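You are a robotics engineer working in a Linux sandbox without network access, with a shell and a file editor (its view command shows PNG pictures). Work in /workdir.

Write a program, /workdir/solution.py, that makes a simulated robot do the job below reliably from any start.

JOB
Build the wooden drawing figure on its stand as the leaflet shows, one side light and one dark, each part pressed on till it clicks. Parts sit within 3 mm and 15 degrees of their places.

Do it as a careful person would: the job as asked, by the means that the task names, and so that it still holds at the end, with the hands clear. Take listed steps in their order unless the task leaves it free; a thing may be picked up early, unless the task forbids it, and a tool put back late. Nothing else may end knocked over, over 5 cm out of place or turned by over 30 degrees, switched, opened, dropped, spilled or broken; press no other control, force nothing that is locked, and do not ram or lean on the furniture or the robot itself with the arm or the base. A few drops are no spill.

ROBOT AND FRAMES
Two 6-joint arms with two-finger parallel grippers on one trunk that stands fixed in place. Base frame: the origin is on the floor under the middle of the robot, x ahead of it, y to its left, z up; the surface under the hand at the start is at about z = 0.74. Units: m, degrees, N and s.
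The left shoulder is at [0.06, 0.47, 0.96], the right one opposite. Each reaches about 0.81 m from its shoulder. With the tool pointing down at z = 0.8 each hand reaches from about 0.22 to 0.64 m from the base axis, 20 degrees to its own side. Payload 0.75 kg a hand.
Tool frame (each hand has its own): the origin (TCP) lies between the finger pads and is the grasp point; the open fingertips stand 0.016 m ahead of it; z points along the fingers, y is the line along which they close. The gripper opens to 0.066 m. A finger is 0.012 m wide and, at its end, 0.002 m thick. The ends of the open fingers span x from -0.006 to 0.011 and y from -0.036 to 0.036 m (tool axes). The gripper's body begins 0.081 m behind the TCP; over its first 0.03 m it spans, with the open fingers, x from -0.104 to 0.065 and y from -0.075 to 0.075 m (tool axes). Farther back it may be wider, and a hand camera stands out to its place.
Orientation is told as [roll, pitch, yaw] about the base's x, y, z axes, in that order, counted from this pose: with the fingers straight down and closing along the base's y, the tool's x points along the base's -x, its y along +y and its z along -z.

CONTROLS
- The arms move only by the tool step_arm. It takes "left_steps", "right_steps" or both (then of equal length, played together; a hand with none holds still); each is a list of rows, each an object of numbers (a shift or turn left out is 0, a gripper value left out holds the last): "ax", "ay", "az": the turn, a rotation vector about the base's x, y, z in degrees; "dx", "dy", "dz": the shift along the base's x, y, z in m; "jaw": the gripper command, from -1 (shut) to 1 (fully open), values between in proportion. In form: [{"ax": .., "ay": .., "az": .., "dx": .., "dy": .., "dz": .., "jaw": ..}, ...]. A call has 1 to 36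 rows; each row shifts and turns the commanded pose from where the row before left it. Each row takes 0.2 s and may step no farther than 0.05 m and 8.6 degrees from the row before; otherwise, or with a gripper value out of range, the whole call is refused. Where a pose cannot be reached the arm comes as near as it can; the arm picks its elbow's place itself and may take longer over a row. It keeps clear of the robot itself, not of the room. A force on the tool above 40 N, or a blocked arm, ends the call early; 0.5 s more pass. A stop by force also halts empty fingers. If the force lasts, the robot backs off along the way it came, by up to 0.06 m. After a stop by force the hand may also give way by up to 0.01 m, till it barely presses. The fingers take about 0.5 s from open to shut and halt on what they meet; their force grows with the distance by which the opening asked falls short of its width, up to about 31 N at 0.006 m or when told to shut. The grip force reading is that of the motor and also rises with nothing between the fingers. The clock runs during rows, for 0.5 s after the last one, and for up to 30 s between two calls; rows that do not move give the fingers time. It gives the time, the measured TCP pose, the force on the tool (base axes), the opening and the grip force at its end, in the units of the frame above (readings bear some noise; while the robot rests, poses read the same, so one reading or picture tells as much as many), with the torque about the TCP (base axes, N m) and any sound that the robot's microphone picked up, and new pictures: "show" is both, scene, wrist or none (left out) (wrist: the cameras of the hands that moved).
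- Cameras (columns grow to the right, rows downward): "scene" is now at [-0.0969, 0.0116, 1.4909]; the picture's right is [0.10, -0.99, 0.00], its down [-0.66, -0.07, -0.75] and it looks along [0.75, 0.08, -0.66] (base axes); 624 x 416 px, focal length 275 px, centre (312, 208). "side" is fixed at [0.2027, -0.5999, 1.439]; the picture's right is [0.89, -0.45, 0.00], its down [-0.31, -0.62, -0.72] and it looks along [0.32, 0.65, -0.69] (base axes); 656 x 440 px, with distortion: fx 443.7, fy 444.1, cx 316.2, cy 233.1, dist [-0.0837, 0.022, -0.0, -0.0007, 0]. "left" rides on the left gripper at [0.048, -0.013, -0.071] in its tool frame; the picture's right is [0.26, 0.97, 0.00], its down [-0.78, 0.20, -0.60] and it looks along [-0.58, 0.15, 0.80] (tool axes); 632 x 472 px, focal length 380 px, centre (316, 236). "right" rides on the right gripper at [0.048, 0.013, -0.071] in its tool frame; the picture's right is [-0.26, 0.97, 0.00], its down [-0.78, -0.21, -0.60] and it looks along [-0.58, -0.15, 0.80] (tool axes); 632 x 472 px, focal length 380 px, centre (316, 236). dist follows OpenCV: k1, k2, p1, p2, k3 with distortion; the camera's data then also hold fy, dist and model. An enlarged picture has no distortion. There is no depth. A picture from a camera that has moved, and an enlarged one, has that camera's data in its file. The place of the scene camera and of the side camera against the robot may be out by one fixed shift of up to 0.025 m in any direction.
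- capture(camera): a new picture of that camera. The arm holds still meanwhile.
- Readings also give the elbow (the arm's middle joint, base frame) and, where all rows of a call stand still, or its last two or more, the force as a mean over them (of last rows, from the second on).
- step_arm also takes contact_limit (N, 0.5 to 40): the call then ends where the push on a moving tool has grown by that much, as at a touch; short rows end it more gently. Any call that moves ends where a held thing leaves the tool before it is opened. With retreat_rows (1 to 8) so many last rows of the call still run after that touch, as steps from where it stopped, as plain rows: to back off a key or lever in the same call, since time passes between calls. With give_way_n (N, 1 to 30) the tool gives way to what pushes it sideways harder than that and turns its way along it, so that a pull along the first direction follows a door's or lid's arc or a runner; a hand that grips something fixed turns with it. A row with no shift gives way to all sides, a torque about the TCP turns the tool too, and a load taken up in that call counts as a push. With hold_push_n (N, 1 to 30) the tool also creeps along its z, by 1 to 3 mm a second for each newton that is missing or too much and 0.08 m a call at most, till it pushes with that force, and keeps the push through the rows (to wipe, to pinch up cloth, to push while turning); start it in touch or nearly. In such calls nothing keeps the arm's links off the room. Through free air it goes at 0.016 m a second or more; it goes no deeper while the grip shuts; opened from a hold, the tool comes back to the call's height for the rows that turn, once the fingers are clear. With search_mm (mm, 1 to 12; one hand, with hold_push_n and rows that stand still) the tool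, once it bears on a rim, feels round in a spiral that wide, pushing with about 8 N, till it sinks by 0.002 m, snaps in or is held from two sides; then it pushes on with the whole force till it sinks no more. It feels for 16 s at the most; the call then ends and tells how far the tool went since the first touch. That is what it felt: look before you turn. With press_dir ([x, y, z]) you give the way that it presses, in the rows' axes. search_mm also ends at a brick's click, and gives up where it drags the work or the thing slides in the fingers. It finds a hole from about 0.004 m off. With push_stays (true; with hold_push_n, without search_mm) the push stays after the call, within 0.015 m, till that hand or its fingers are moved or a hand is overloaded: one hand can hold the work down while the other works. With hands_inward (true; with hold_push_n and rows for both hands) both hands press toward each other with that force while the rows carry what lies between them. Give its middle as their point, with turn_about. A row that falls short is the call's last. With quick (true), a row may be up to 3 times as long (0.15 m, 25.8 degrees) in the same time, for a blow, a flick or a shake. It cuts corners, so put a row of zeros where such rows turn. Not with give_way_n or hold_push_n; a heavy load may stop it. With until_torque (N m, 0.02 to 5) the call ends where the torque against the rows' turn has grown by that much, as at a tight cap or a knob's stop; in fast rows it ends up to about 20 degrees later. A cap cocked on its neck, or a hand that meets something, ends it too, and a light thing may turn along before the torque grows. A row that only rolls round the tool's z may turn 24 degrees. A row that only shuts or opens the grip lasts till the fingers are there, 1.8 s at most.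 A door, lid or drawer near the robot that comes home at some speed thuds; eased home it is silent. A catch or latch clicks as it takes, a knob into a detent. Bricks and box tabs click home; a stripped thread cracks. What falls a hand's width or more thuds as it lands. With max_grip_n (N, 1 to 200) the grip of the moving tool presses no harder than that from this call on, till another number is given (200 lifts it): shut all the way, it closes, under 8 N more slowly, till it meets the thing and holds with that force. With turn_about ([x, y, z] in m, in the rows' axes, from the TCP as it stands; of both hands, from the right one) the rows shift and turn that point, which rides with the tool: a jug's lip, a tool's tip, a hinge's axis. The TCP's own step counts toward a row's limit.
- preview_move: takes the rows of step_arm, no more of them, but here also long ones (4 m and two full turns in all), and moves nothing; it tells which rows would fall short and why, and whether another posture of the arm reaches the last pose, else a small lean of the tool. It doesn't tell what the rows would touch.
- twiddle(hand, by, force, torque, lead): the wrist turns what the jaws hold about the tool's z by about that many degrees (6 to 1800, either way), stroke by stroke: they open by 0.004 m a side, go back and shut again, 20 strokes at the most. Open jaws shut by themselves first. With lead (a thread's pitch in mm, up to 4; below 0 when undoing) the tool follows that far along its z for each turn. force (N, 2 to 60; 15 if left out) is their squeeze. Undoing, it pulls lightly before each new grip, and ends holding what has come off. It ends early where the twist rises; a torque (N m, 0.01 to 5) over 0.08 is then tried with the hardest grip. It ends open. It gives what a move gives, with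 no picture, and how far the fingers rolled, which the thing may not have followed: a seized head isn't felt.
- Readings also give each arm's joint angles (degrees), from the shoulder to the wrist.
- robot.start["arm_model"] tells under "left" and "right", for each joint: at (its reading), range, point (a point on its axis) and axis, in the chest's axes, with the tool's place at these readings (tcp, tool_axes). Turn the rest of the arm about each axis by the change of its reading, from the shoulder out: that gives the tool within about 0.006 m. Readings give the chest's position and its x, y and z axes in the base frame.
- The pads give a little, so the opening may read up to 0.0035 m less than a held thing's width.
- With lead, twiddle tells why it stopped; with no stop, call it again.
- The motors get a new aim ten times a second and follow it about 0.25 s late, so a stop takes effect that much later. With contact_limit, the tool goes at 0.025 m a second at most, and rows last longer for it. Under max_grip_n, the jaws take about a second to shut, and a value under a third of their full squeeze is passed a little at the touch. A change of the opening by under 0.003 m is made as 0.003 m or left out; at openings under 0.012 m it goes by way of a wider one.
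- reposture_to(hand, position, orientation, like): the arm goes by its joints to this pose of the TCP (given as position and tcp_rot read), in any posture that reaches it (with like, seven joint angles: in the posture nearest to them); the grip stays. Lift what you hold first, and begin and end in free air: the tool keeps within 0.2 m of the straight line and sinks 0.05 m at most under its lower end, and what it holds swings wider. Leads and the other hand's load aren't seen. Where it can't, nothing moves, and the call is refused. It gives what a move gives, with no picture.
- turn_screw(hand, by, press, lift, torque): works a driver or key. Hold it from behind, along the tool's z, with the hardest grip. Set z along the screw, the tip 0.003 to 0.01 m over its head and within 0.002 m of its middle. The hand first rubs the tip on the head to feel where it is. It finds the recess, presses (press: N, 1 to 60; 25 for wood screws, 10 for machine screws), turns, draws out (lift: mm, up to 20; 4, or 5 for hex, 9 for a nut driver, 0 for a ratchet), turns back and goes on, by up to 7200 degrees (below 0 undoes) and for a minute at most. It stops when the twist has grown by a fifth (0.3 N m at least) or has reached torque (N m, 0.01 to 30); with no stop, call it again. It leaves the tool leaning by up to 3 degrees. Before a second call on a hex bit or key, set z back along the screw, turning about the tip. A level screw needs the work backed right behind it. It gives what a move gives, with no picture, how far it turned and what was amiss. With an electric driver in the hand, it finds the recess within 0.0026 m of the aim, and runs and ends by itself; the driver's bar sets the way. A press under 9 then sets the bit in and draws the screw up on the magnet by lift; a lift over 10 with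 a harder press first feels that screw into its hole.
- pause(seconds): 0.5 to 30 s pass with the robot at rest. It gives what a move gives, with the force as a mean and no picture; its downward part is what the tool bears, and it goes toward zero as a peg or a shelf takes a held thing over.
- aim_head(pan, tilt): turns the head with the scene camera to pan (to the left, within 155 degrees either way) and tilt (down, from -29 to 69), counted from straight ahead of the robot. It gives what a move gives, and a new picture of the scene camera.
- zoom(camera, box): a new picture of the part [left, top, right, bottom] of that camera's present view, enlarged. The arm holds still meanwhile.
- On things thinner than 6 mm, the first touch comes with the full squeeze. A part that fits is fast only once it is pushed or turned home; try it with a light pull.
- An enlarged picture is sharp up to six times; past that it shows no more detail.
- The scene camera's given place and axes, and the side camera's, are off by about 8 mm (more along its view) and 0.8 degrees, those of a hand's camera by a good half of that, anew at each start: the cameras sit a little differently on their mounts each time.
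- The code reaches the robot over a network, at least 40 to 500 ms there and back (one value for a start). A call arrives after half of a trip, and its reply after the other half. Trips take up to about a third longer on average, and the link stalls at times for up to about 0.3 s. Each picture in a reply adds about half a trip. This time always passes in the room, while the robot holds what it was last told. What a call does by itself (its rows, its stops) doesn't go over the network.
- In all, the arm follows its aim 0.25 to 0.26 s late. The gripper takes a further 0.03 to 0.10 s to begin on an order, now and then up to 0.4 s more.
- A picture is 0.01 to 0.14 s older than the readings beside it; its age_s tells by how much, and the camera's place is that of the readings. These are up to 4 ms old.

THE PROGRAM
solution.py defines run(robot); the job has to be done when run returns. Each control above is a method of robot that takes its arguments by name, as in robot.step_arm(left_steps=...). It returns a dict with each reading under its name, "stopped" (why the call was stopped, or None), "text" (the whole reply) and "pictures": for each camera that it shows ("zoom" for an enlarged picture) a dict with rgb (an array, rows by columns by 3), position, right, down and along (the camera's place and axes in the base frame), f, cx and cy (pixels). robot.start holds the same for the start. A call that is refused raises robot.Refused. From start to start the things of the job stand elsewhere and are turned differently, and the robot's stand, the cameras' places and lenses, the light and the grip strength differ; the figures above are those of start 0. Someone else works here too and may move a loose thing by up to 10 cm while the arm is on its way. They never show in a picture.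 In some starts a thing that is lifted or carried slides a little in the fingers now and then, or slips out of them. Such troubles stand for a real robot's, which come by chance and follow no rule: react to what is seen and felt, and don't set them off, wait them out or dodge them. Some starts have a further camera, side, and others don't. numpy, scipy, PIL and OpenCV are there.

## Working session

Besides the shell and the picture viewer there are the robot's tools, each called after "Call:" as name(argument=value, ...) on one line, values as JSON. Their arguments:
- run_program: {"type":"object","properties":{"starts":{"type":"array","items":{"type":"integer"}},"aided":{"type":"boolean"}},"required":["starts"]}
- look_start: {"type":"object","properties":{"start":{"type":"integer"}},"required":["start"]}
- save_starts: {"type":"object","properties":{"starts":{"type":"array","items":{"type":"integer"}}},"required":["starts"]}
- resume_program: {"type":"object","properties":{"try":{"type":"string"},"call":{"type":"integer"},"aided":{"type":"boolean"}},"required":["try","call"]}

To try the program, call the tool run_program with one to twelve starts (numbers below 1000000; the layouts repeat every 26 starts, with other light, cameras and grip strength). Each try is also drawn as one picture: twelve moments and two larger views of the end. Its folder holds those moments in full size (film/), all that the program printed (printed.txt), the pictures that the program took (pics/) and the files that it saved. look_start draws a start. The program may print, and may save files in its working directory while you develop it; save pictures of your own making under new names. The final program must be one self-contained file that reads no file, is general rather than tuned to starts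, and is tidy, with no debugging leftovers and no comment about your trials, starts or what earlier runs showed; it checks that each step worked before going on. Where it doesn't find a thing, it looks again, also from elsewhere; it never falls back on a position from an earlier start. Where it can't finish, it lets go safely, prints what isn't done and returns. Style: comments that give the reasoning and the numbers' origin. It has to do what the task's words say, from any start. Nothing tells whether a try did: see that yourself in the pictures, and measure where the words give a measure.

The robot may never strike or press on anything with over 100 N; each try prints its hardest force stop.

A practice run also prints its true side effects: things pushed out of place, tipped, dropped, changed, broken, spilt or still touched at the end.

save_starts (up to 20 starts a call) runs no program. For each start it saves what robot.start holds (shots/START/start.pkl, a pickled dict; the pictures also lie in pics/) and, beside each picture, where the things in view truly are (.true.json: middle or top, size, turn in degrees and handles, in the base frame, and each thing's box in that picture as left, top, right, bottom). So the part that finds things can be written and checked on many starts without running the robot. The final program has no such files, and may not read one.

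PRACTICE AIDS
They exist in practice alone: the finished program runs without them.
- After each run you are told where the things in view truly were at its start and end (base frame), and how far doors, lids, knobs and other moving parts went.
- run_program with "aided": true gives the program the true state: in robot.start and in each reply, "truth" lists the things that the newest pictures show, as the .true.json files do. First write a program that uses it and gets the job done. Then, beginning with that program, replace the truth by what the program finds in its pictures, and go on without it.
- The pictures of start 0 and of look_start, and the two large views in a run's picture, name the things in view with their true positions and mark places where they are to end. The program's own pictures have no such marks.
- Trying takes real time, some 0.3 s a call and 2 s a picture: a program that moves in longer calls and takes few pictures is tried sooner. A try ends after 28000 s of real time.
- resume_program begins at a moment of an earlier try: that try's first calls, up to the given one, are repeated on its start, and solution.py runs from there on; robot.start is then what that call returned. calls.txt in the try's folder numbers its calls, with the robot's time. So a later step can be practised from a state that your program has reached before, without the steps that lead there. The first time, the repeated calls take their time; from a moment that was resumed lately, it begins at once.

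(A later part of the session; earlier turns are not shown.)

```bash
cd /workdir; ls; cat build.sh; cat e10.py; wc -l src/*
```

```text
a2.py
a4.py
a5.py
a6.py
a7.py
a8.py
a9.py
ba.pkl
build.sh
dev.py
e1.py
e10.py
e11.py
e12.py
e13.py
e14.py
e15.py
e2.py
e3.py
e4.py
e5.py
e6.py
e7.py
e8.py
e9.py
final.py
fingerfit.py
fingerfit2.py
fits.pkl
kin.py
lg.py
lint.py
mkstates.py
mont.py
o1.txt
o2.txt
p1.py
p10.py
p12a.py
p12b.py
p13a.py
p14a.py
p14b.py
p14c.py
p14d.py
p2.py
p3.py
p4.py
p40.py
p41.py
p42.py
p43.py
p44.py
p5.py
p6.py
p7.py
p8.py
p9.py
pics
plot.py
rawv.py
runs
shapeba.py
shapefit.py
shapes0.py
shots
sol_039.py
solution.py
src
src_ctx10
src_ctx11
src_ctx12
src_ctx13
src_ctx14
src_ctx15
src_ctx5
src_ctx6
src_ctx7
src_ctx8
src_ctx9
st.py
start0
states
sub.py
t1.py
t10.py
t11.py
t12.py
t13.py
t14.py
t15.py
t16.py
t17.py
t18.py
t19.py
t2.py
t20.py
t21.py
t22.py
t23.py
t24.py
t25.py
t26.py
t27.py
t28.py
t29.py
t3.py
t30.py
t31.py
t32.py
t33.py
t34.py
t35.py
t36.py
t37.py
t38.py
t39.py
t4.py
t40.py
t41.py
t42.py
t43.py
t44.py
t45.py
t46.py
t47.py
t48.py
t49.py
t5.py
t50.py
t51.py
t52.py
t53.py
t54.py
t55.py
t56.py
t57.py
t6.py
t7.py
t8.py
t9.py
t_survey.py
v
#!/bin/sh
# build.sh [extra.py]: development build with the debug hooks
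cd /workdir; cat src/[a-z]_*.py $1 > solution.py; python3 -c "import ast;ast.parse(open('solution.py').read())"
RESUME = None
STOP = None
_advance, _run = Worker.advance, run
class _Quit(Exception): pass
def _adv(c):
    dump(c)
    if STOP and STOP(c): raise _Quit
    _advance(c)
Worker.advance = _adv
_log = log; _SET = [0]
def log(*w):
    _log(*w)
    if w and isinstance(w[0], str) and w[0] == 'SETBACK':
        _SET[0] += 1; print('  at call', _CALLS[0])
        if _SET[0] > 8: raise _Quit
def run(robot):
    import traceback
    spy = Spy(robot)
    try:
        if RESUME:
            c = restore('/workdir/runs/%s/state%04d.pkl' % RESUME, spy); _CALLS[0] = RESUME[1]
            [a.__dict__.setdefault('tries', collections.Counter()) for a in c.arms]; c.build(); print(c.to_do, c.unlatched())
        else: _run(spy)
    except _Quit: pass
    except Exception: print(traceback.format_exc()[-700:])
    print(_CALLS[0], 'calls', int(time.time() - _T0), 's')
   116 src/a_geo.py
   162 src/b_shapes.py
   330 src/c_vision.py
   261 src/d_arm.py
   406 src/e_survey.py
   611 src/f_plan.py
   336 src/g_cell.py
   151 src/h_job.py
   555 src/i_work.py
    56 src/z_debug.py
  2984 total
```

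```bash
cd /workdir; cat src/i_work.py
```

```text
# ---------------------------------------------------------------------------
# Handling the parts
# ---------------------------------------------------------------------------

class Worker(Foreman):
    """Takes parts, puts them down and presses them on."""

    def inspect(self, arm, thing, reach):
        """Looks at a thing from a hand, and seeks it nearby if it doesn't lie as was thought. Tells whether it does."""
        view, hand, _ = self.look(arm, reach)
        if thing.score < 0.6:
            self.take_stock(TopView([view], [hand]))
        if self.things.get(thing.name) is thing and thing.score < 0.45:
            self.forget(thing.name)
        return self.things.get(thing.name) is thing

    def take(self, name, step):
        """Takes a part as planned. Gives False, with the hand empty, if it doesn't lie as was thought."""
        arm, thing = step.arm, self.things[name]
        thing.T, opening = step.start, opening_for(step.width, twist_on(thing, *step.twist))

        def goal():
            return self.obstacles(thing).backed_off(twisted(thing.T @ step.grip, twist_on(thing, *step.twist)), opening)[0]

        def close_in():
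            for up, back in ((0, 0.03), (6 * MM, 6 * MM)):
                arm.reach(hover(goal(), up, back))
                self.look(arm, 0)
                if thing.score < 0.35:
                    return False
            for _ in range(3):
                arm.reach(hover(goal(), -0.5 * MM), pace=0.25)
                miss = (arm.where() - goal())[:3, 3]
                if np.linalg.norm(miss) < 2.5 * MM and miss[2] < 0.8 * MM:
                    break
            log("miss", miss / MM, rotvec(inv(goal()) @ arm.where()) / DEG, "tips", self.obstacles().tips(arm.where(), arm.opening) / MM, "lean", lean(thing) / DEG)
            # Farther off than the arm scatters, a finger has landed on something. Heights are least sure.
            return np.linalg.norm(miss[:2]) < 3.5 * MM and abs(miss[2]) < 6.5 * MM

        def squeeze(force, under, over):
            """Tells whether the fingers halt within these bounds of the part's width. A rough grip may turn the part."""
            arm.shut(force)
            log("closed", force, arm.opening / MM, step.width / MM)
            # The chest's flanks slip by 2 mm before they hold.
            least = 0 if step.rough else step.width - under - 2 * MM * (not step.firm and name == "chest")
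            if max(least, EMPTY) < arm.opening < step.width + over:
                return True
            arm.jaws(max(opening, min(arm.opening + 9 * MM, STROKE)))
            return False

        planned = goal()
        self.spent[name].append((arm.name, planned))
        self.park(self.other(arm))
        arm.jaws(opening)
        self.go(arm, lookout(planned))
        if not self.inspect(arm, thing, 0.025) or np.any(np.greater(gap(planned, goal()), (0.012, 12 * DEG))):
            return False
        # Squeezed hard, a part that isn't held squarely shoots off; so the grip is tried gently first,
        # and doubtful grips are only as firm as the part's weight asks for. The pads give by up to 3.5 mm.
        heavy = name in ("hips", "chest")
        force = 200 if step.firm else (14 if heavy else 8) if step.rough else 16 if step.final else 12
        if not (close_in() and squeeze(5, 2.6 * MM, np.inf) and squeeze(force, 4 * MM, 4.5 * MM)):
            arm.reach(hover(arm.where(), 3 * MM, 0.02), lookout(planned))
            self.inspect(arm, thing, 0.01)
            return False
        # The pads centre the part and square it by about half; along their faces it stays as it lay.
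        slip = inv(arm.where() @ PINCH) @ thing.T @ step.grip @ PINCH
        arm.grip = PINCH @ shift(*slip[:3, 3] * (1, 0, 1)) @ turn(rotvec(slip) * (0.5, 1, 0.5)) @ inv(step.grip @ PINCH)
        arm.load, arm.source = self.things.pop(name), arm.where()
        # The stand weighs 0.6 kg; the parts are too light to matter.
        arm.weight = 5.9 if name == "stand" else 0.0
        arm.reach(hover(arm.source, 0.02), hover(arm.source, 0.05))
        self.look_in_hand(arm)
        return True

    def look_in_hand(self, arm, known=False):
        """Finds how the load sits between the fingers. Gives the hand's view, the hand and the load.

        One view tells some turns poorly, so a pose that is known is kept while it fits.
        """
        view, hand = self.hand_view(arm)
        if arm.opening < EMPTY:
            raise Setback(f"the {arm.load.name} has left the fingers")
        pads, tried = hand.T @ PINCH, []
        swung = [] if known else itertools.product([1], (32, -32, 50, -50), [0])
        # On its pin a part can't have turned far, but against the wood below it its outline may show poorly.
        others = [] if known and self.on_pin(arm) else [*itertools.product([1], (0, 15, -15), (0, 7, -7)), *swung]
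        for doubt, pitch, slide in [(0.1, 0, 0)] * known + others:
            part = Thing(arm.load.name, pads @ shift(slide * MM) @ ry(pitch * DEG) @ inv(pads) @ hand.T @ arm.grip)
            slack = Slack([part], pads, doubt * np.array([3, 1.5, 3]), doubt * np.array([5, 10, 4]))
            fit([view], [part], [slack], (5, 4, 3, 2, 1, 1) if doubt == 1 else (1.5, 1), [hand, *self.figure])
            tried.append(part)
            if part.score > (0.55 if doubt == 1 else 0.42):
                break
        part = max(tried, key=lambda part: part.score + 0.15 * (part is tried[0]))
        change = inv(pads) @ part.T @ inv(hand.T @ arm.grip) @ pads
        if part.score > 0.42:
            arm.grip = inv(hand.T) @ part.T
        part.T = hand.T @ arm.grip
        log("held", view, [part], [hand], change[:3, 3] / MM, rotvec(change) / DEG, arm.opening / MM, len(tried))
        return view, hand, part

    def let_go(self, arm, T):
        """Opens the hand a little, leaving its load at T."""
        thing, arm.load, arm.weight = arm.load, None, 0.0
        thing.T, self.things[thing.name] = T, thing
        # The arm stops pushing as the fingers open, but its command stays; that is taken back in one row.
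        arm.jaws(min(arm.opening + 9 * MM, STROKE))
        arm.drive([arm.q + arm.lag(arm.q, 0)], 1.2)
        return thing

    def withdraw(self, arm):
        arm.reach(arm.where() @ shift(0, 0, -0.025), lookout(arm.where()))

    def put(self, arm, place, planned):
        """Puts a hand's load down at a place. If it has turned in the fingers, the planned tool pose is kept to as needed."""
        obstacles, middle = self.obstacles(arm), apply(place, arm.load.middle)
        for share in (1, 0.7, 0.4, 0):
            T = blend(planned, place @ inv(arm.grip), share)
            T = shift(*middle - apply(T @ arm.grip, arm.load.middle)) @ T
            points = apply(T @ arm.grip, arm.load.points)
            T = hover(T, -min((points[:, 2] - self.board.floor(points)).min(), obstacles.tips(T, arm.opening)))
            if np.isfinite(strain(arm, np.array([T, lookout(T)])).sum() + obstacles.reaching(arm, T, arm.opening + 9 * MM)):
                break
        self.travel(arm, hover(T, 0.04))
        self.look(arm, 0.02)
        arm.reach(hover(T, 0.012))
        self.look(arm, 0)
        # If the arm has stayed well short already, the load has met something.
        if (arm.where() - T)[2, 3] < 0.012 + 9 * MM:
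            try:
                arm.nudge(ORIGIN, T[:3, 3], -1.5 * MM, (1.5, 0))
            except Setback:
                # Whatever has stopped the arm bears the load now.
                self.let_go(arm, arm.where() @ arm.grip)
                raise
        log("put down", share, (arm.where() - T)[:3, 3] / MM, arm.force)
        if arm.weight:
            arm.weight = 0.0
            arm.nudge(ORIGIN, T[:3, 3], -1.5 * MM, (9, 0))
        thing = self.let_go(arm, arm.where() @ arm.grip)
        thing.T = turn(lean(thing), thing.centre) @ thing.T
        self.board.bear(thing, thing.centre + UP)
        self.withdraw(arm)
        self.inspect(arm, thing, 0.01)

    def shove(self, thing, plan):
        """Shoves a part with shut fingers, and looks where it has got to."""
        arm, was = plan.arm, thing.centre
        log("STEP shove", thing.name, arm.name, plan.cost, plan.way / MM)
        self.spent[thing.name].clear()
        self.park(self.other(arm))
        arm.shut()
        self.go(arm, lookout(plan.start))
        if not self.inspect(arm, thing, 0.025) or np.linalg.norm(thing.centre - was) > 0.012:
            return
        arm.reach(hover(shift(*thing.centre - was) @ plan.start, 0.012))
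        self.look(arm, 0)
        since = shift(*(thing.centre - was) * (1, 1, 0))
        start = since @ plan.start
        arm.reach(start, pace=0.25)
        # Aimed 4 mm down, the tips stay on the floor, and drop off the board's rim behind the part.
        arm.reach(*(shift(*share * plan.way - 4 * MM * UP * min(2 * share, 1)) @ start for share in (0.25, 0.5, 0.75, 1)), pace=0.25)
        log("shoved", (arm.where() - start)[:3, 3] / MM, arm.force)
        arm.reach(hover(arm.where(), 0.01, 0.01), lookout(start))
        thing.T = since @ plan.outcome
        self.inspect(arm, thing, 0.025)

    def seat(self, name):
        """A part's place on the pins that bear it, turned as the stand is."""
        places = [(self.things[below].T @ inv(seat_of(below)) @ seat_of(name))[:3, 3] for below in bearers_of(name)]
        return pose(self.site[:3, :3], np.mean(places, axis=0))

    def post_watcher(self, arm, point):
        """Brings a hand to where it sees a joint from the front and its own side, nearly level. Tells whether it can."""
        options = list(itertools.product((0.24, 0.30), (25, 40, 55), (12, 22, 34)))
        ways = [far * np.array([-np.sin(a * DEG) * np.cos(e * DEG), arm.side * np.cos(a * DEG) * np.cos(e * DEG), np.sin(e * DEG)])
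                for far, a, e in options]
        costs = [((a - 35) / 20) ** 2 + ((e - 12) / 15) ** 2 + 5 * far for far, a, e in options]
        T = self.obstacles(arm).vantage(arm, point, ways, costs)
        if T is None:
            return False
        return bool(self.look_from(arm, T, 0.04)[2])

    def hand_zoom(self, arm, point, width):
        """An enlarged picture of what lies around a point in a hand's view, and that hand."""
        view = arm.lens
        view.T = arm.where() @ arm.camera
        pixel, depth = view.project(point)
        size = view.size * min(width * view.f / depth / view.size[0], 1)
        corner = np.clip(pixel - size / 2, 0, view.size - size)
        return self.hand_view(arm, self.link.picture(arm.name, np.r_[corner, corner + size]))

    def sight(self, arm, watcher, reach=0.0):
        """Measures the held part against its seat, from all sides that can see the joint.

        Gives the part's pose in the seat's frame. With a reach, the hand may be off by that much.
        """
        own, hand, part = self.look_in_hand(arm, known=True)
        before = {thing: thing.T for thing in self.figure}
        body = Thing("body", hand.T, HAND_BODY)
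        rig, seat = [own, hand, body, part], self.seat(part.name)[:3, 3]
        point = (seat + part.centre) / 2 if reach else seat + 0.012 * UP
        eyes = [(self.scene_zoom(point),)] + ([self.hand_zoom(watcher, point, 0.16 + 4 * reach)] if watcher else [])
        views, screens = [eye[0] for eye in eyes], [hand, body, *eyes[-1][1:]]
        slacks = [Slack(eye, shift(*point), *sigmas) for eye, sigmas in zip(eyes, ((2, 0.3), (4, 1.5)))]
        if reach:
            for view, slack in zip(views, slacks):
                fit_or_search([view], self.figure, [slack, self.figure_slack(0.5, 1)], (3, 2, 1.5), [*screens, part], self.figure, 0.012)
        bearers = [self.things[below] for below in bearers_of(part.name)]
        slacks = [Slack(rig, shift(*part.T[:3, 3]), 5, 2.5), Slack([part], hand.T @ PINCH, (1.5, 0.7, 1.5), (2, 4, 2)),
                  self.figure_slack(2, 1.5), *slacks]
        if bearers[0].name != "stand":
            slacks.append(Slack(bearers, bearers[0].T, 0.3, (0.1, 0.1, 0.1 if kind_of(bearers[0].name) in ROUND else 1)))
        fit_or_search([*views, own], [*self.figure, part], slacks, (4, 3, 2, 1.5, 1, 0.7) if reach else (2.5, 1.5, 1, 0.7),
                      screens, [*bearers, part], max(reach, 0.006))
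        for view in views + [own]:
            log("", view, self.figure + [part], screens)
        if min(part.score, mean_score(self.figure)) < (0.38 if reach else 0.45):
            for thing, T in before.items():
                thing.T = T
            if reach:
                raise Setback(f"the {part.name} and its seat don't show where they should")
            return self.sight(arm, watcher, 0.012)
        # Seen from aside, a hand's width changes most with its turn.
        if kind_of(part.name) == "hand":
            tell_roll(views[1:] or [*views, own], part, [*screens, *self.figure])
        arm.seen_at(hand.T)
        arm.grip = inv(hand.T) @ part.T
        if watcher:
            watcher.seen_at(views[1].T @ inv(watcher.camera))
        miss = inv(self.seat(part.name)) @ part.T
        miss = miss @ max(symmetries(part.name), key=lambda way: np.trace(miss @ way))
        log("sight", miss[:3, 3] / MM, rotvec(miss) / DEG, "off", arm.off / MM, rotvec(arm.askew) / DEG, "site", self.site[:3, 3] / MM, rotvec(self.site) / DEG)
        return miss

    def seated(self, arm, height=0.0):
        """The tool's pose that holds its load squarely, that high over its seat, with the least turn."""
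        name = arm.load.name
        poses = self.seat(name) @ shift(0, 0, height) @ symmetries(name) @ inv(arm.grip)
        return max(poses, key=lambda T: np.trace(T[:3, :3] @ arm.where()[:3, :3].T))

    def line_up(self, arm, watcher, top):
        """Brings a load to 5 mm over the pin's top, so that the shoulder alone can lower it on.

        Every correction scatters anew, so each round asks for less. The pin's rounded end makes up for the rest.
        """
        name = arm.load.name
        # A degree of yaw moves the hips' holes by 0.3 mm and the shoulders' pins by 0.65.
        limits = np.array([2, 2, 1.2 if name in ("hips", "chest") else 90 if kind_of(name) in ROUND else 4]) * DEG
        for lenience in (1, 1.25, 1.6, 2, 2.5):
            askew = (np.abs(rotvec(self.sight(arm, watcher))) > lenience * limits).any()
            if self.on_pin(arm):
                return
            at, mouth = arm.grip[:3, 3], self.seat(name)[:3, 3] + (top - 0.5 * MM) * UP
            before = apply(arm.where(), at)
            if askew:
                arm.reach(self.seated(arm, top + 7 * MM), pace=0.25)
            elif arm.nudge(at, mouth, 5 * MM, (0.65, 3)):
                return
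            settled = arm.settle(at, mouth, 5 * MM, (0.45, 2.5))
            moved = np.linalg.norm((apply(arm.where(), at) - before)[:2])
            log("settled", settled, askew, moved / MM)
            # Over a small correction the readings can be trusted without another look.
            if settled and not askew and moved < 1.2 * MM * lenience:
                return

    def insert(self, arm, watcher):
        """Lowers a load onto its pin."""
        name, owed = arm.load.name, self.unlatched()
        # The rod meets the hips 2 mm before the pins do.
        top = (PIN + 2 * (name == "hips")) * MM
        for _ in range(4):
            arm.reach(self.seated(arm, top + 0.01), pace=0.25)
            arm.settle(arm.grip[:3, 3], self.seat(name)[:3, 3] + top * UP, 6 * MM, (1, 3))
            self.line_up(arm, watcher, top)
            seat = self.seat(name)[:3, 3]
            # A part that has slipped onto its pin meanwhile may have snapped, and would lift the figure.
            if not self.on_pin(arm):
                arm.nudge(arm.grip[:3, 3], seat + (top - 0.5 * MM) * UP, -3 * MM, (9, 0))
            log("dip", (inv(self.seat(name)) @ arm.where() @ arm.grip)[:3, 3] / MM, arm.force)
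            arm.nudge(arm.grip[:3, 3], seat, 0, (0.8, 0))
            log("down", (inv(self.seat(name)) @ arm.where() @ arm.grip)[:3, 3] / MM, arm.force)
            # On the pin's rounded end the part may stick by friction; a light push frees it.
            if self.off_seat(arm)[2] > 3.5 * MM:
                self.push(arm, [3])
            if self.unlatched() < owed:
                return
            miss = self.sight(arm, watcher)
            # Tilted, it may jam part way down, or not snap. On the hole's rim it stays higher, and aside.
            if -3 * MM < miss[2, 3] < 6.2 * MM and angle(miss[:3, 2], UP) > (2 if miss[2, 3] > 3.5 * MM else 4) * DEG:
                arm.reach(self.seated(arm), pace=0.25)
            square = kind_of(name) in ROUND or abs(rotvec(miss)[2]) < (3.5 if name == "chest" else 7) * DEG
            if square and -3 * MM < miss[2, 3] < 7 * MM and np.linalg.norm(miss[:2, 3]) < (3 if miss[2, 3] < 6.2 * MM else 1) * MM:
                return
            arm.reach(hover(arm.where(), 0.016 - miss[2, 3]), pace=0.25)
        raise Setback(f"the {name} doesn't find its pin")

    def mount(self, arm, grip):
        """Brings a hand's load onto its pin and presses it home. Grip is the hold that was planned."""
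        name = arm.load.name
        arm.tries[name] += 1
        # Close looks shift the parts a little to suit the cameras. Truly each sits right on its pin.
        for part in self.figure[1:]:
            part.T = shift(*(self.seat(part.name) - part.T)[:2, 3]) @ part.T
        self.follow_figure()
        T = self.seat(name) @ symmetries(name) @ inv(arm.grip)
        index = best_seat(arm, T, seat_costs(arm, name, T, 0, 30), arm.opening, self.obstacles(), 7 * MM)[1]
        if index is None:
            raise Setback(f"the {name} sits too far askew in the fingers")
        self.travel(arm, entry(T[index]))
        self.look(arm, 0.03)
        watcher = self.other(arm)
        if not self.post_watcher(watcher, self.seat(name)[:3, 3] + 0.015 * UP):
            watcher = None
        self.sight(arm, watcher, 0.024)
        if stretch(arm, arm.reading(self.seated(arm))) == 1:
            raise Setback(f"the {arm.name} arm doesn't reach the {name}'s seat")
        arm.reach(self.seated(arm, 0.028))
        self.link.snaps = min(self.link.snaps, len(self.built) - 1)
        owed = self.unlatched()
        for again in range(4):
            try:
                if again:
                    self.take_anew(arm, watcher, grip)
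                else:
                    self.insert(arm, watcher)
                    arm.shut()
                height = self.press(arm, watcher)
                self.release(arm)
                arm.reach(arm.where() @ shift(0, 0, -0.025))
            except Setback as setback:
                self.back_off(arm)
                if name not in self.built:
                    raise
                print(f"Setback at the {name}: {setback}.")
                log("SETBACK", setback)
                self.look(arm, 0.015)
                continue
            if self.unlatched() <= 0 or height < 0.6 * MM and self.unlatched() <= owed or again > 1:
                break
            # A snap may come unheard between two calls. Till it is home, a part stands a millimetre high.
            if height < 0.6 * MM and again:
                self.unheard.append(name)
                self.link.snaps += 1
                break
        arm.reach(lookout(arm.where(), 0.05))
        log("BUILT", name, self.unlatched(), rotvec(inv(self.site) @ self.things[name].T) / DEG)

    def take_anew(self, arm, watcher, grip):
        """Takes hold of the figure's last part where it sits. A fresh grip leaves it straight on its pin."""
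        part = self.figure[-1]
        T = max(part.T @ symmetries(part.name) @ grip, key=lambda T: np.trace(T @ inv(arm.where())))
        arm.reach(hover(T, 1.5 * MM, 0.02))
        arm.reach(hover(T, 1.5 * MM), pace=0.25)
        arm.shut(5)
        arm.shut()
        arm.load = self.things.pop(self.built.pop())
        arm.grip = max(inv(arm.where()) @ hover(part.T, 1 * MM) @ symmetries(part.name), key=lambda T: np.trace(T @ grip))
        self.sight(arm, watcher, 0.008)

    def on_pin(self, arm):
        """Whether a hand's load is so far down its pin that it may have snapped home."""
        if not self.built or arm.load.name != self.to_do[0]:
            return False
        miss = self.off_seat(arm)
        # Right over its pin a part can't truly be below its seat; then its place in the fingers is misjudged.
        return self.unlatched() < 0 or miss[2] < 4.5 * MM and np.linalg.norm(miss[:2]) < (6 if miss[2] > -3 * MM else 3) * MM

    def off_seat(self, arm):
        return (arm.where() @ arm.grip - self.seat(arm.load.name))[:3, 3]

    def release(self, arm):
        """Lets go of a part on its pin. It sets itself straight there, but keeps its yaw."""
        name = arm.load.name
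        yaw = rotvec(max(inv(self.seat(name)) @ arm.where() @ arm.grip @ symmetries(name), key=np.trace))[2]
        T = self.seat(name) @ rz(0 if kind_of(name) in ROUND else yaw)
        self.built.append(name)
        self.let_go(arm, T)
        # Across the hips' width the fingers have 2 mm of room, and would drag the figure along. Higher up they have more.
        if name == "hips" and arm.opening > STROKE - 3 * MM:
            arm.reach(hover(arm.where(), 0.02), pace=0.25)

    def unlatched(self):
        """How many of the figure's joints aren't home, going by the sounds."""
        return len(self.built) - 1 - self.link.snaps

    def push(self, arm, forces):
        """Pushes a load straight down with one force after the other, till no joint is left to snap."""
        down, at = np.array([0, 1, 0, 0, 0, 0]), arm.grip[:3, 3]
        q = arm.q.copy()
        q[1] -= self.off_seat(arm)[2] / arm.slopes(q, at)[2, 1]
        for force in forces:
            # Beside its pin or still on top of it, a part would only be pushed out of the fingers.
            if self.unlatched() < 0 or not -3 * MM < self.off_seat(arm)[2] < (5.5 * MM if force > 6 else np.inf):
                break
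            arm.drive([q + arm.lag(q, down) + force * arm.thrust(q, at)])
            log("push", force, (inv(self.seat(arm.load.name)) @ arm.where() @ arm.grip)[:3, 3] / MM, arm.force, arm.opening / MM)
            # A part that has borne 6 N on its pin can't sink below its seat; it is the fingers that have slid down.
            if force >= 6 and self.off_seat(arm)[2] < -3 * MM:
                arm.grip = inv(arm.where()) @ hover(arm.where() @ arm.grip, -self.off_seat(arm)[2])
                break

    def press(self, arm, watcher):
        """Pushes a load down till it snaps; that takes 5 to 8 N. Ends with a light push, and gives the height that is left.

        A hand's ball may roll between the fingers meanwhile. It is then turned back, and pushed again if that has loosened it.
        """
        rolls = kind_of(arm.load.name) == "hand"
        for again in range(3):
            if again:
                arm.reach(self.seated(arm), pace=0.25)
            self.push(arm, (3, 6, 9, 12, 15))
            arm.drive([arm.q + arm.lag(arm.q, 0) + 3 * arm.thrust(arm.q, arm.grip[:3, 3])])
            log("eased", (inv(self.seat(arm.load.name)) @ arm.where() @ arm.grip)[:3, 3] / MM, arm.force)
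            miss = self.sight(arm, watcher) if rolls or self.unlatched() >= 0 else np.eye(4)
            if not self.on_pin(arm):
                raise Setback(f"the {arm.load.name} doesn't go down its pin")
            if not rolls or abs(rotvec(miss)[2]) < 9 * DEG:
                break
        return miss[2, 3] * (self.unlatched() >= 0)

    def advance(self):
        """Does the next carry."""
        if self.built == ["stand"] and np.any(np.greater(gap(self.site, self.chosen_site), (0.03, 20 * DEG))):
            self.built.clear()
        self.lost &= set(self.missing)
        if self.lost != set(self.missing):
            self.survey()
        name = self.to_do[0]
        if name == "chest" and name in self.things and self.things[name].contrast < 0.8:
            self.look_down(self.things[name].centre)
        if name not in self.things:
            self.seek([name])
        if name not in self.things and self.built:
            self.seek_on_base(name)
        if name not in self.things:
            self.decoys.clear()
            raise Setback(f"the {name} is not to be seen")
        if name == "stand":
            self.chosen_site = self.choose_site()
            if self.chosen_site is self.things[name].T:
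                self.built.append(name)
                return
        # The stand's rod is in the way of far parts, and the figure is from the shins on.
        other, step = self.hemmed_in() if name in ("stand", "light foot", "light shin") else (None, None)
        if other is None:
            other, step = self.next_step(name)
        if step is LOOK:
            self.eyed.add(other)
            self.look_down(self.things[other].centre)
            return
        if isinstance(step, Shove):
            self.shove(self.things[other], step)
            return
        log("STEP", other, step.arm.name, step.cost, step.final, step.rough, step.twist, step.firm, (step.goal @ step.grip)[:3, 2] * 10, (step.goal @ step.grip)[:3, 0] * 10)
        if not self.take(other, step):
            # After three vain tries it may not be what it was taken for.
            if len(self.spent[other]) % 3 == 0 and other in self.things:
                self.forget(other)
        elif step.final and other != "stand":
            self.mount(step.arm, step.grip)
        else:
            self.put(step.arm, step.goal, step.goal @ step.grip)
            self.spent[other].clear()
            self.moved[other] += 1
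            if other == "stand":
                self.survey()

    def put_aside(self, arm):
        """Puts a load down on a free spot, the way up that it was taken."""
        obstacles, taken, lay = self.obstacles(arm), arm.source, arm.source @ arm.grip
        spots = [(self.site[:3, 3], 0)] if arm.weight else obstacles.free_spots(arm.load, [self.site[:3, 3]])
        middle = apply(lay, arm.load.middle)
        options = [(shift(*(spot - middle) * (1, 1, 0)) @ turn((0, 0, yaw * DEG), middle), cost)
                   for spot, cost in spots for yaw in range(-90, 91, 15)] + [(np.eye(4), 20)]
        changes, costs = map(np.array, zip(*options))
        T = changes @ taken
        index = cheapest(costs + strain(arm, T) + strain(arm, lookout(T)),
                         lambda index: obstacles.reaching(arm, hover(T[index], 0.005), arm.opening + 9 * MM))[1]
        change = changes[index or -1]
        self.put(arm, change @ lay, change @ taken)

    def back_off(self, arm):
        """Gets a hand into free air after a setback."""
        arm.step([{}])
        if arm.load and arm.opening < EMPTY:
            arm.load, arm.weight = None, 0.0
        near = self.obstacles().finger_room(arm.where(), arm.opening) < 0.04 or arm.where()[2, 3] < FLOOR + 0.05
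        if arm.load and self.on_pin(arm):
            # Pulling at a part that has snapped home would lift the whole figure.
            self.release(arm)
        elif near and arm.load:
            arm.reach(hover(arm.where(), 0.014), pace=0.25)
        elif near:
            arm.jaws(min(arm.opening + 9 * MM, STROKE))
        if near:
            arm.reach(hover(arm.where(), 0.002, 0.02), hover(arm.where(), 0.015, 0.05))
        if arm.adrift:
            arm.anchor(arm.q + arm.lag(arm.q, 0))

    def rest(self):
        """Gets both hands empty and home."""
        for arm in self.arms:
            self.back_off(arm)
        for arm in self.arms:
            if arm.load:
                self.put_aside(arm)
        for arm in self.arms:
            self.park(arm)

    def build(self):
        """Works through the leaflet, and gives up on a part only after many tries."""
        tries, upset = collections.Counter(), False
        while self.to_do and tries[self.to_do[0]] < 45:
            name = self.to_do[0]
            tries[name] += 1
            try:
                if upset:
                    self.rest()
                    self.survey()
                    upset = False
                else:
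                    self.advance()
                if not self.to_do:
                    self.rest()
                    self.check_figure()
            except Setback as setback:
                print(f"Setback at the {name}: {setback}.")
                log("SETBACK", setback)
                tries[name] += 2
                upset = True


def run(robot):
    worker = Worker(robot)
    try:
        worker.begin()
        worker.build()
    except Setback as setback:
        print(f"Can't begin: {setback}.")
    for _ in range(3):
        try:
            worker.rest()
            break
        except Setback as setback:
            print(f"Setback while clearing the hands: {setback}.")
    if worker.to_do:
        print("Not done:", ", ".join(worker.to_do))
    elif worker.unlatched() > 0:
        print(f"All parts are on their pins, but {worker.unlatched()} of them weren't heard to click.")
    elif worker.unheard:
        print("The figure is built. Pressed home and seen to be so, though no click was heard:", ", ".join(worker.unheard))
    else:
        print("The figure is built; every part was heard to click.")
```

```bash
cd /workdir; cat src/g_cell.py
```

```text
# ---------------------------------------------------------------------------
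# Seeing and moving among the things
# ---------------------------------------------------------------------------

class Cell:
    """The robot and what it knows of the table.

    Things are kept in one frame, that of the scene camera's survey. Each hand picture tells anew where
    that hand is in it, so that the arms' own errors drop out.
    """

    def __init__(self, robot):
        self.link = Link(robot)
        self.arms = [Arm(self.link, "left"), Arm(self.link, "right")]
        # The things by name, and the names of those that are in their places, the stand first.
        self.things, self.built = {}, []
        self.board, self.clutter, self.hints = None, np.zeros((0, 3)), np.zeros((0, 3))
        self.scene, self.scene_fix = None, np.eye(4)
        # By name: the grips tried on a thing where it lies, and how often it was put down. Names of the parts that will
        # stay in reach beside the figure, that the last survey missed, and that have had a close look since it.
        self.spent, self.moved = collections.defaultdict(list), collections.Counter()
        self.in_reach, self.lost, self.eyed = set(), set(), set()
        # Finds that didn't bear a closer look, and names of parts that were seen to be home but not heard to snap.
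        self.decoys, self.unheard = [], []

    @property
    def figure(self):
        return [self.things[name] for name in self.built]

    @property
    def loose(self):
        return [thing for thing in self.things.values() if thing not in self.figure]

    @property
    def to_do(self):
        return [name for name in ORDER if name not in self.built]

    @property
    def missing(self):
        return [name for name in SHAPES if name not in [*self.things, *(arm.load.name for arm in self.arms if arm.load)]]

    def forget(self, name):
        self.decoys.append(self.things.pop(name))

    def figure_slack(self, shifts, turns):
        """The stand slides on the board under a push of some 5 N, with all that is on it."""
        return Slack(self.figure, self.things["stand"].T, (shifts, shifts, 0.3), (0.1, 0.1, turns))

    def obstacles(self, *but):
        """What stands on the table. An arm that is left out has the other arm in its way, too."""
        others = [other.cloud() for other in self.arms if other not in but and any(arm in but for arm in self.arms)]
        return Obstacles(self.board, [thing for thing in self.things.values() if thing not in but],
                         np.vstack([self.clutter, *others]))

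    def other(self, arm):
        return self.arms[arm is self.arms[0]]

    def home(self, arm):
        """A pose that leaves the whole table in the scene camera's view and the other arm free."""
        return shift(*arm.shoulder + (0.22, 0.04 * arm.side, 0.1)) @ ry(np.pi)

    def travel(self, arm, T):
        """Takes a hand to T through free air, after the other one has gone home."""
        self.park(self.other(arm))
        self.go(arm, T)

    def park(self, arm):
        if gap(arm.where(), self.home(arm))[0] > 0.05:
            self.go(arm, self.home(arm))

    def go(self, arm, T):
        obstacles, goal = self.obstacles(arm), arm.joints(T, anyhow=True)
        route = obstacles.route(arm, goal, 0.025) or obstacles.route(arm, goal, 0.01)
        if route is None:
            raise Setback(f"the {arm.name} arm has no clear way")
        path, before = [], arm.q
        for q in route:
            arm.recall(q)
            q = arm.joints(arm.reading(arm.tool(q)), anyhow=True)
            # A row at rest keeps the trailing arm from cutting the corner.
            path += [q + arm.lag(q, np.sign(q - before))] * 2
            before = q
        # Under the stand's weight, fast joints rub so hard that it reads as a blow.
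        arm.drive(path, 0.45 if arm.weight else 1)

    def calibrate(self, arm, picture):
        """Finds where a hand's camera sits from the fingertips in its picture. Tells whether these showed."""
        view = View(picture)
        view.T = arm.mount.copy()
        tips = Thing("fingertips", np.eye(4), fingers(round(arm.opening, 4), 4))
        fit([view], [tips], [Slack([view], view.T, (3, 3, 5), 0.3)], (9, 7, 5, 4, 3, 2, 1, 0.7))
        log("calibrated", arm.name, tips.score, (view.T[:3, 3] - arm.mount[:3, 3]) / MM)
        if tips.score > 0.35:
            arm.camera = view.T
        return tips.score > 0.35

    def scene_view(self, box):
        view = View(self.link.picture("scene", box))
        view.T = self.scene_fix @ view.T
        return view

    def scene_zoom(self, point, times=6):
        """An enlarged scene picture around a point."""
        size = self.scene.size / times
        corner = np.clip(self.scene.project(apply(inv(self.scene_fix), point))[0] - size / 2, 0, self.scene.size - size)
        return self.scene_view([*corner, *corner + size])

    def scene_tiles(self):
        """Enlarged scene pictures that cover the table, at about 1.5 pixels a millimetre."""
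        size, views = self.scene.size / 5.2, []
        x, y = np.meshgrid(*(np.linspace(low, high, 30) for low, high in AREA + [[0.02, -0.02], [0.04, -0.04]]))
        pixels = self.scene.project(np.column_stack([x.ravel(), y.ravel(), np.full(x.size, FLOOR)]))[0]

        def corners(values, span, limit):
            low, high = max(values.min(), 0), min(values.max(), limit)
            return np.clip(np.linspace(low, high - span, int(np.ceil((high - low) / span / 0.97))), 0, limit - span)

        for top in corners(pixels[:, 1], size[1], self.scene.size[1]):
            band = pixels[(pixels[:, 1] >= top) & (pixels[:, 1] <= top + size[1])]
            views += [self.scene_view([left, top, left + size[0], top + size[1]])
                      for left in corners(band[:, 0], size[0], self.scene.size[0])]
        return views

    def begin(self):
        """Measures the cameras, finds board and parts, and brings the survey's frame onto the arms'."""
        firsts = {arm: balanced(self.link.start["pictures"][arm.name], self.link.casts[arm.name]) for arm in self.arms}
        for arm, picture in firsts.items():
            self.calibrate(arm, picture)
            arm.anchor(arm.joints(self.home(arm)))
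        for pan, tilt in ((0, 50), (15, 45), (-15, 55)):
            self.scene = View(self.link("aim_head", pan=pan, tilt=tilt)["pictures"]["scene"])
            views = self.scene_tiles()
            if board := TopView(views).find_board():
                self.board, board.things = board, self.things
                break
        else:
            raise Setback("the kit's board is not in sight")
        before = views[0].T
        level(views, self.board)
        self.scene_fix = views[0].T @ inv(before)
        self.survey(views)
        offsets = []
        for arm, picture in firsts.items():
            view, hand, shown = self.look(arm, 0.06, picture)
            if len(shown) > 2:
                offsets.append(arm.off * (1, 1, 0))
                if self.missing:
                    self.take_stock(TopView([view], [hand]))
            arm.note_pose(arm.tool(arm.aim))
        if offsets:
            back = shift(*-np.mean(offsets, axis=0))
            for thing in [self.board, *self.things.values()]:
                thing.T = back @ thing.T
            self.clutter, self.scene_fix = apply(back, self.clutter), back @ self.scene_fix
            for arm in self.arms:
                arm.off, arm.sightings = apply(back, arm.off), []
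        if self.missing:
            self.seek(self.missing)

    def take_stock(self, top):
        """Checks the loose things against a view from above, and seeks all others in what is left over."""
        sure = self.figure
        shows = top.seen & (sum((top.cover(thing) for thing in sure), np.zeros(top.seen.shape)) == 0)
        unseen, doubtful = [], []
        for thing in [thing for thing in self.things.values() if thing not in sure]:
            mask, T = top.cover(thing) > 0, thing.T
            if shows[mask].sum() <= 0.75 * mask.sum():
                unseen.append(thing)
            elif top.judge(thing, self.board, [other for other in self.things.values() if other is not thing], (3, 2, 1.5, 1)) > CONVINCING:
                sure = sure + [thing]
            else:
                thing.T = T
                doubtful.append(thing)
        held = [arm.load for arm in self.arms if arm.load]
        sought = [name for name in SHAPES if name not in [thing.name for thing in sure + held]]
        found = top.find(sought, self.board, sure + unseen, self.decoys)
        for thing in unseen:
            # A thing that is believed to lie out of view only gives way to a clear find.
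            if thing.name in found and found[thing.name].merit < max(CONVINCING, thing.merit - 0.1):
                del found[thing.name]
        for thing in doubtful:
            if top.likeness(thing) < 0.3 or any(np.linalg.norm(other.centre - thing.centre) < 0.012 for other in found.values()):
                del self.things[thing.name]
        self.things.update(found)
        for view in top.views:
            self.check_shoulders(view, top.screens)
        log("stock", "doubtful", [t.name for t in doubtful], *[f"{n}:{t.merit:.2f}" for n, t in found.items()], "MISSING", self.missing)

    def check_shoulders(self, view, screens):
        chest = self.things.get("chest")
        if chest in self.loose and chest.score > 0.45:
            tell_shoulders(view, chest, [*screens, *(thing for thing in self.things.values() if thing is not chest)])

    def follow_figure(self):
        """Finds the figure in a scene picture if it has been pushed. Gives that picture's view."""
        start, tried = [thing.T for thing in self.figure], []
        at = self.figure[0].centre
        view = self.scene_zoom((at + self.figure[-1].centre) / 2, 3)
        screens = self.loose + [Thing("body", arm.where(), HAND_BODY + fingers(round(arm.opening, 2))) for arm in self.arms]
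        for yaw in (None, 0, 15, -15, 35, -35):
            if yaw is not None:
                slack = self.figure_slack(10, 10)
                slack.move(np.r_[0, 0, 0, 0, 0, yaw * DEG])
                pixel = view.project(at + search([view], self.figure, [], self.figure, 0.11))[0]
                slack.move(np.r_[(view.on_plane(pixel, at[2]) - at) @ slack.hinge[:3, :3], 0, 0, 0])
            fit([view], self.figure, [self.figure_slack(5, 8), Slack([view], shift(*at), 0.3, 0.3)], (6, 4, 3, 2, 1.5, 1), screens)
            tried.append((mean_score(self.figure), [thing.T for thing in self.figure]))
            log("figure", view, self.figure, screens, yaw, tried[-1][0], self.figure[0].T[:3, 3] / MM, rotvec(self.figure[0].T) / DEG)
            for thing, T in zip(self.figure, start):
                thing.T = T
            if tried[-1][0] > 0.55:
                break
        score, poses = max(tried, key=lambda entry: entry[0])
        # Small differences are left to the closer looks.
        if score > 0.45 and np.any(np.greater(gap(poses[0], start[0]), (4 * MM, 4 * DEG))):
            for thing, T in zip(self.figure, poses):
                thing.T = T
        return view

    def check_figure(self):
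        """Forgets parts that have come off the figure."""
        view = self.follow_figure()
        fit([view], self.figure, [Slack([view], shift(*self.figure[0].centre), 4, 0.5)], (4, 3, 2, 1.5, 1), self.loose)
        log("check", view, self.figure, self.loose)
        for thing in self.figure[:0:-1] * int(mean_score(self.figure) > 0.4):
            if thing.seen > 25 and thing.score < 0.2 and not any(thing.name in bearers_of(name) for name in self.built):
                self.built.remove(thing.name)
                del self.things[thing.name]
        self.link.snaps = min(self.link.snaps, len(self.built) - 1)

    def survey(self, views=None):
        """Takes stock with the scene camera. Notes where missing parts may be: unexplained wood, or behind the figure."""
        if not views:
            for arm in self.arms:
                self.park(arm)
        top = TopView(views or self.scene_tiles())
        if len(self.built) > 1:
            self.check_figure()
        else:
            # A bare stand is sought anew, as its outline alone doesn't tell its turn.
            self.built.clear()
            self.things.pop("stand", None)
        self.take_stock(top)
        self.lost, self.eyed = set(self.missing), set()
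        self.clutter = top.clutter(self.board, self.things.values())
        left = top.wood > 0.5
        for thing in self.loose:
            left &= cv2.dilate(top.cover(thing), np.ones((7, 7))) == 0
        self.hints = top.grid[left & (self.board.inside(top.grid) > -0.1)][::20]

    def seek(self, names):
        """Looks for things from close above, all over the table, the likeliest spots first."""
        spots = np.array([(x, y, FLOOR) for x in (0.34, 0.57) for y in (-0.38, -0.19, 0, 0.19, 0.38)])
        spots[:, :2] += RANDOM.uniform(-0.03, 0.03, (len(spots), 2))
        last = {decoy.name: decoy.centre for decoy in self.decoys if decoy.name in names}
        spots, self.hints = np.vstack([*last.values(), spots]), np.vstack([self.hints, *list(last.values()) * 50])
        while len(spots) and set(names) & set(self.missing):
            near = np.linalg.norm(spots[:, None] - self.hints, axis=2) < 0.13
            best = near.sum(1).argmax()
            self.look_down(spots[best])
            spots, self.hints = np.delete(spots, best, 0), self.hints[~near[best]]

    def look_down(self, spot):
        """Takes stock from close above a spot."""
        arm = self.arms[int(spot[1] < 0)]
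        ways = np.array([(x, y, z) for x in (-0.14, -0.07, 0) for y in (-0.08, 0, 0.08) for z in (0.24, 0.3)])
        T = self.obstacles().vantage(arm, spot, ways, 15 * np.linalg.norm(ways[:, :2], axis=1))
        if T is not None:
            self.park(self.other(arm))
            view, hand, _ = self.look_from(arm, T, 0.03)
            self.take_stock(TopView([view], [hand]))

    def seek_on_base(self, name):
        """Looks at the stand's base from either side, low enough for a part on it to show its shaded flanks."""
        for arm in self.arms:
            ways = 0.2 * unit([(x, arm.side * y, z) for x in (-1, -0.4) for y in (0.4, 1) for z in (0.7, 1)])
            T = self.obstacles().vantage(arm, self.things["stand"].T[:3, 3] + 0.02 * UP, ways, 10 * ways[:, 2])
            if T is not None and name not in self.things:
                self.park(self.other(arm))
                view, hand, _ = self.look_from(arm, T, 0.03)
                if thing := find_on_base(view, name, self.board, [hand, *self.things.values()], self.decoys):
                    self.things[name] = thing

    def look_from(self, arm, T, reach):
        """Takes an empty hand to T and looks. Wide open, its fingers hide least."""
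        if arm.opening < STROKE - 3 * MM:
            arm.jaws(STROKE)
        self.go(arm, T)
        return self.look(arm, reach)

    def hand_view(self, arm, picture=None):
        """A picture from a hand, and that hand as a thing, both where the hand is believed to be."""
        view = View(picture or self.link.picture(arm.name))
        arm.note_pose(view.T @ inv(arm.mount))
        hand = Thing("hand", arm.where(), fingers(round(arm.opening, 3)))
        view.T = hand.T @ arm.camera
        return view, hand

    def look(self, arm, reach, picture=None):
        """Finds a hand's place, and that of the things near it, from its picture.

        The hand may be off by about reach. Gives the picture's view, the hand, and the things that showed.
        """
        view, hand = self.hand_view(arm, picture)
        screens = [hand] + ([Thing(arm.load.name, hand.T @ arm.grip)] if arm.load else [])
        rig = [view, *screens]
        things = [thing for thing in self.things.values() if view.holds(view.project(thing.centre)[0], -20)
                  and 0.03 < view.project(thing.centre)[1] < view.T[2, 3] - TABLE + 0.25]
        before = {thing: thing.T for thing in things + self.figure}
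        slack = Slack(rig, hand.T, max(2, reach / MM / 3), 2.5 if reach else 1)
        if reach:
            slack.move(np.r_[search([view], things, [], rig, reach) @ hand.T[:3, :3], 0, 0, 0])
            fit([view], things + [self.board], [slack], (10, 8, 6, 5, 4, 3), screens)
        # Board, figure and parts share out what they disagree.
        free = [lying_slack(thing, 2.5, 5) for thing in things if thing not in self.figure]
        free.append(Slack([self.board], self.board.T, (1.5, 1.5, 0.01), (0.001, 0.001, 0.2)))
        if self.figure:
            free.append(self.figure_slack(1.5, 1))
        fit([view], things + [self.board], [slack] + free, (4, 3, 2, 1.5, 1) if reach else (3, 2, 1.5, 1), screens)
        for thing in things:
            if (len(facets(thing)) > 1 and thing.seen > 20 and view.project(thing.centre)[1] < 0.22
                    and np.linalg.norm(lean(thing)) < 18 * DEG):
                tell_facet(view, thing, [*screens, *(other for other in things if other is not thing)])
        shown = [thing for thing in things if thing.score > 0.45]
        kept = shown + (self.figure if set(self.figure) & set(shown) else [])
        for thing, T in before.items():
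            if thing not in kept:
                thing.T = T
            elif thing not in self.figure:
                self.board.bear(thing, view.T[:3, 3])
        if shown:
            arm.seen_at(hand.T)
        if reach:
            self.check_shoulders(view, screens)
        log("look", arm.name, view, things + [self.board], screens, arm.off / MM, rotvec(arm.askew) / DEG)
        return view, hand, shown
```

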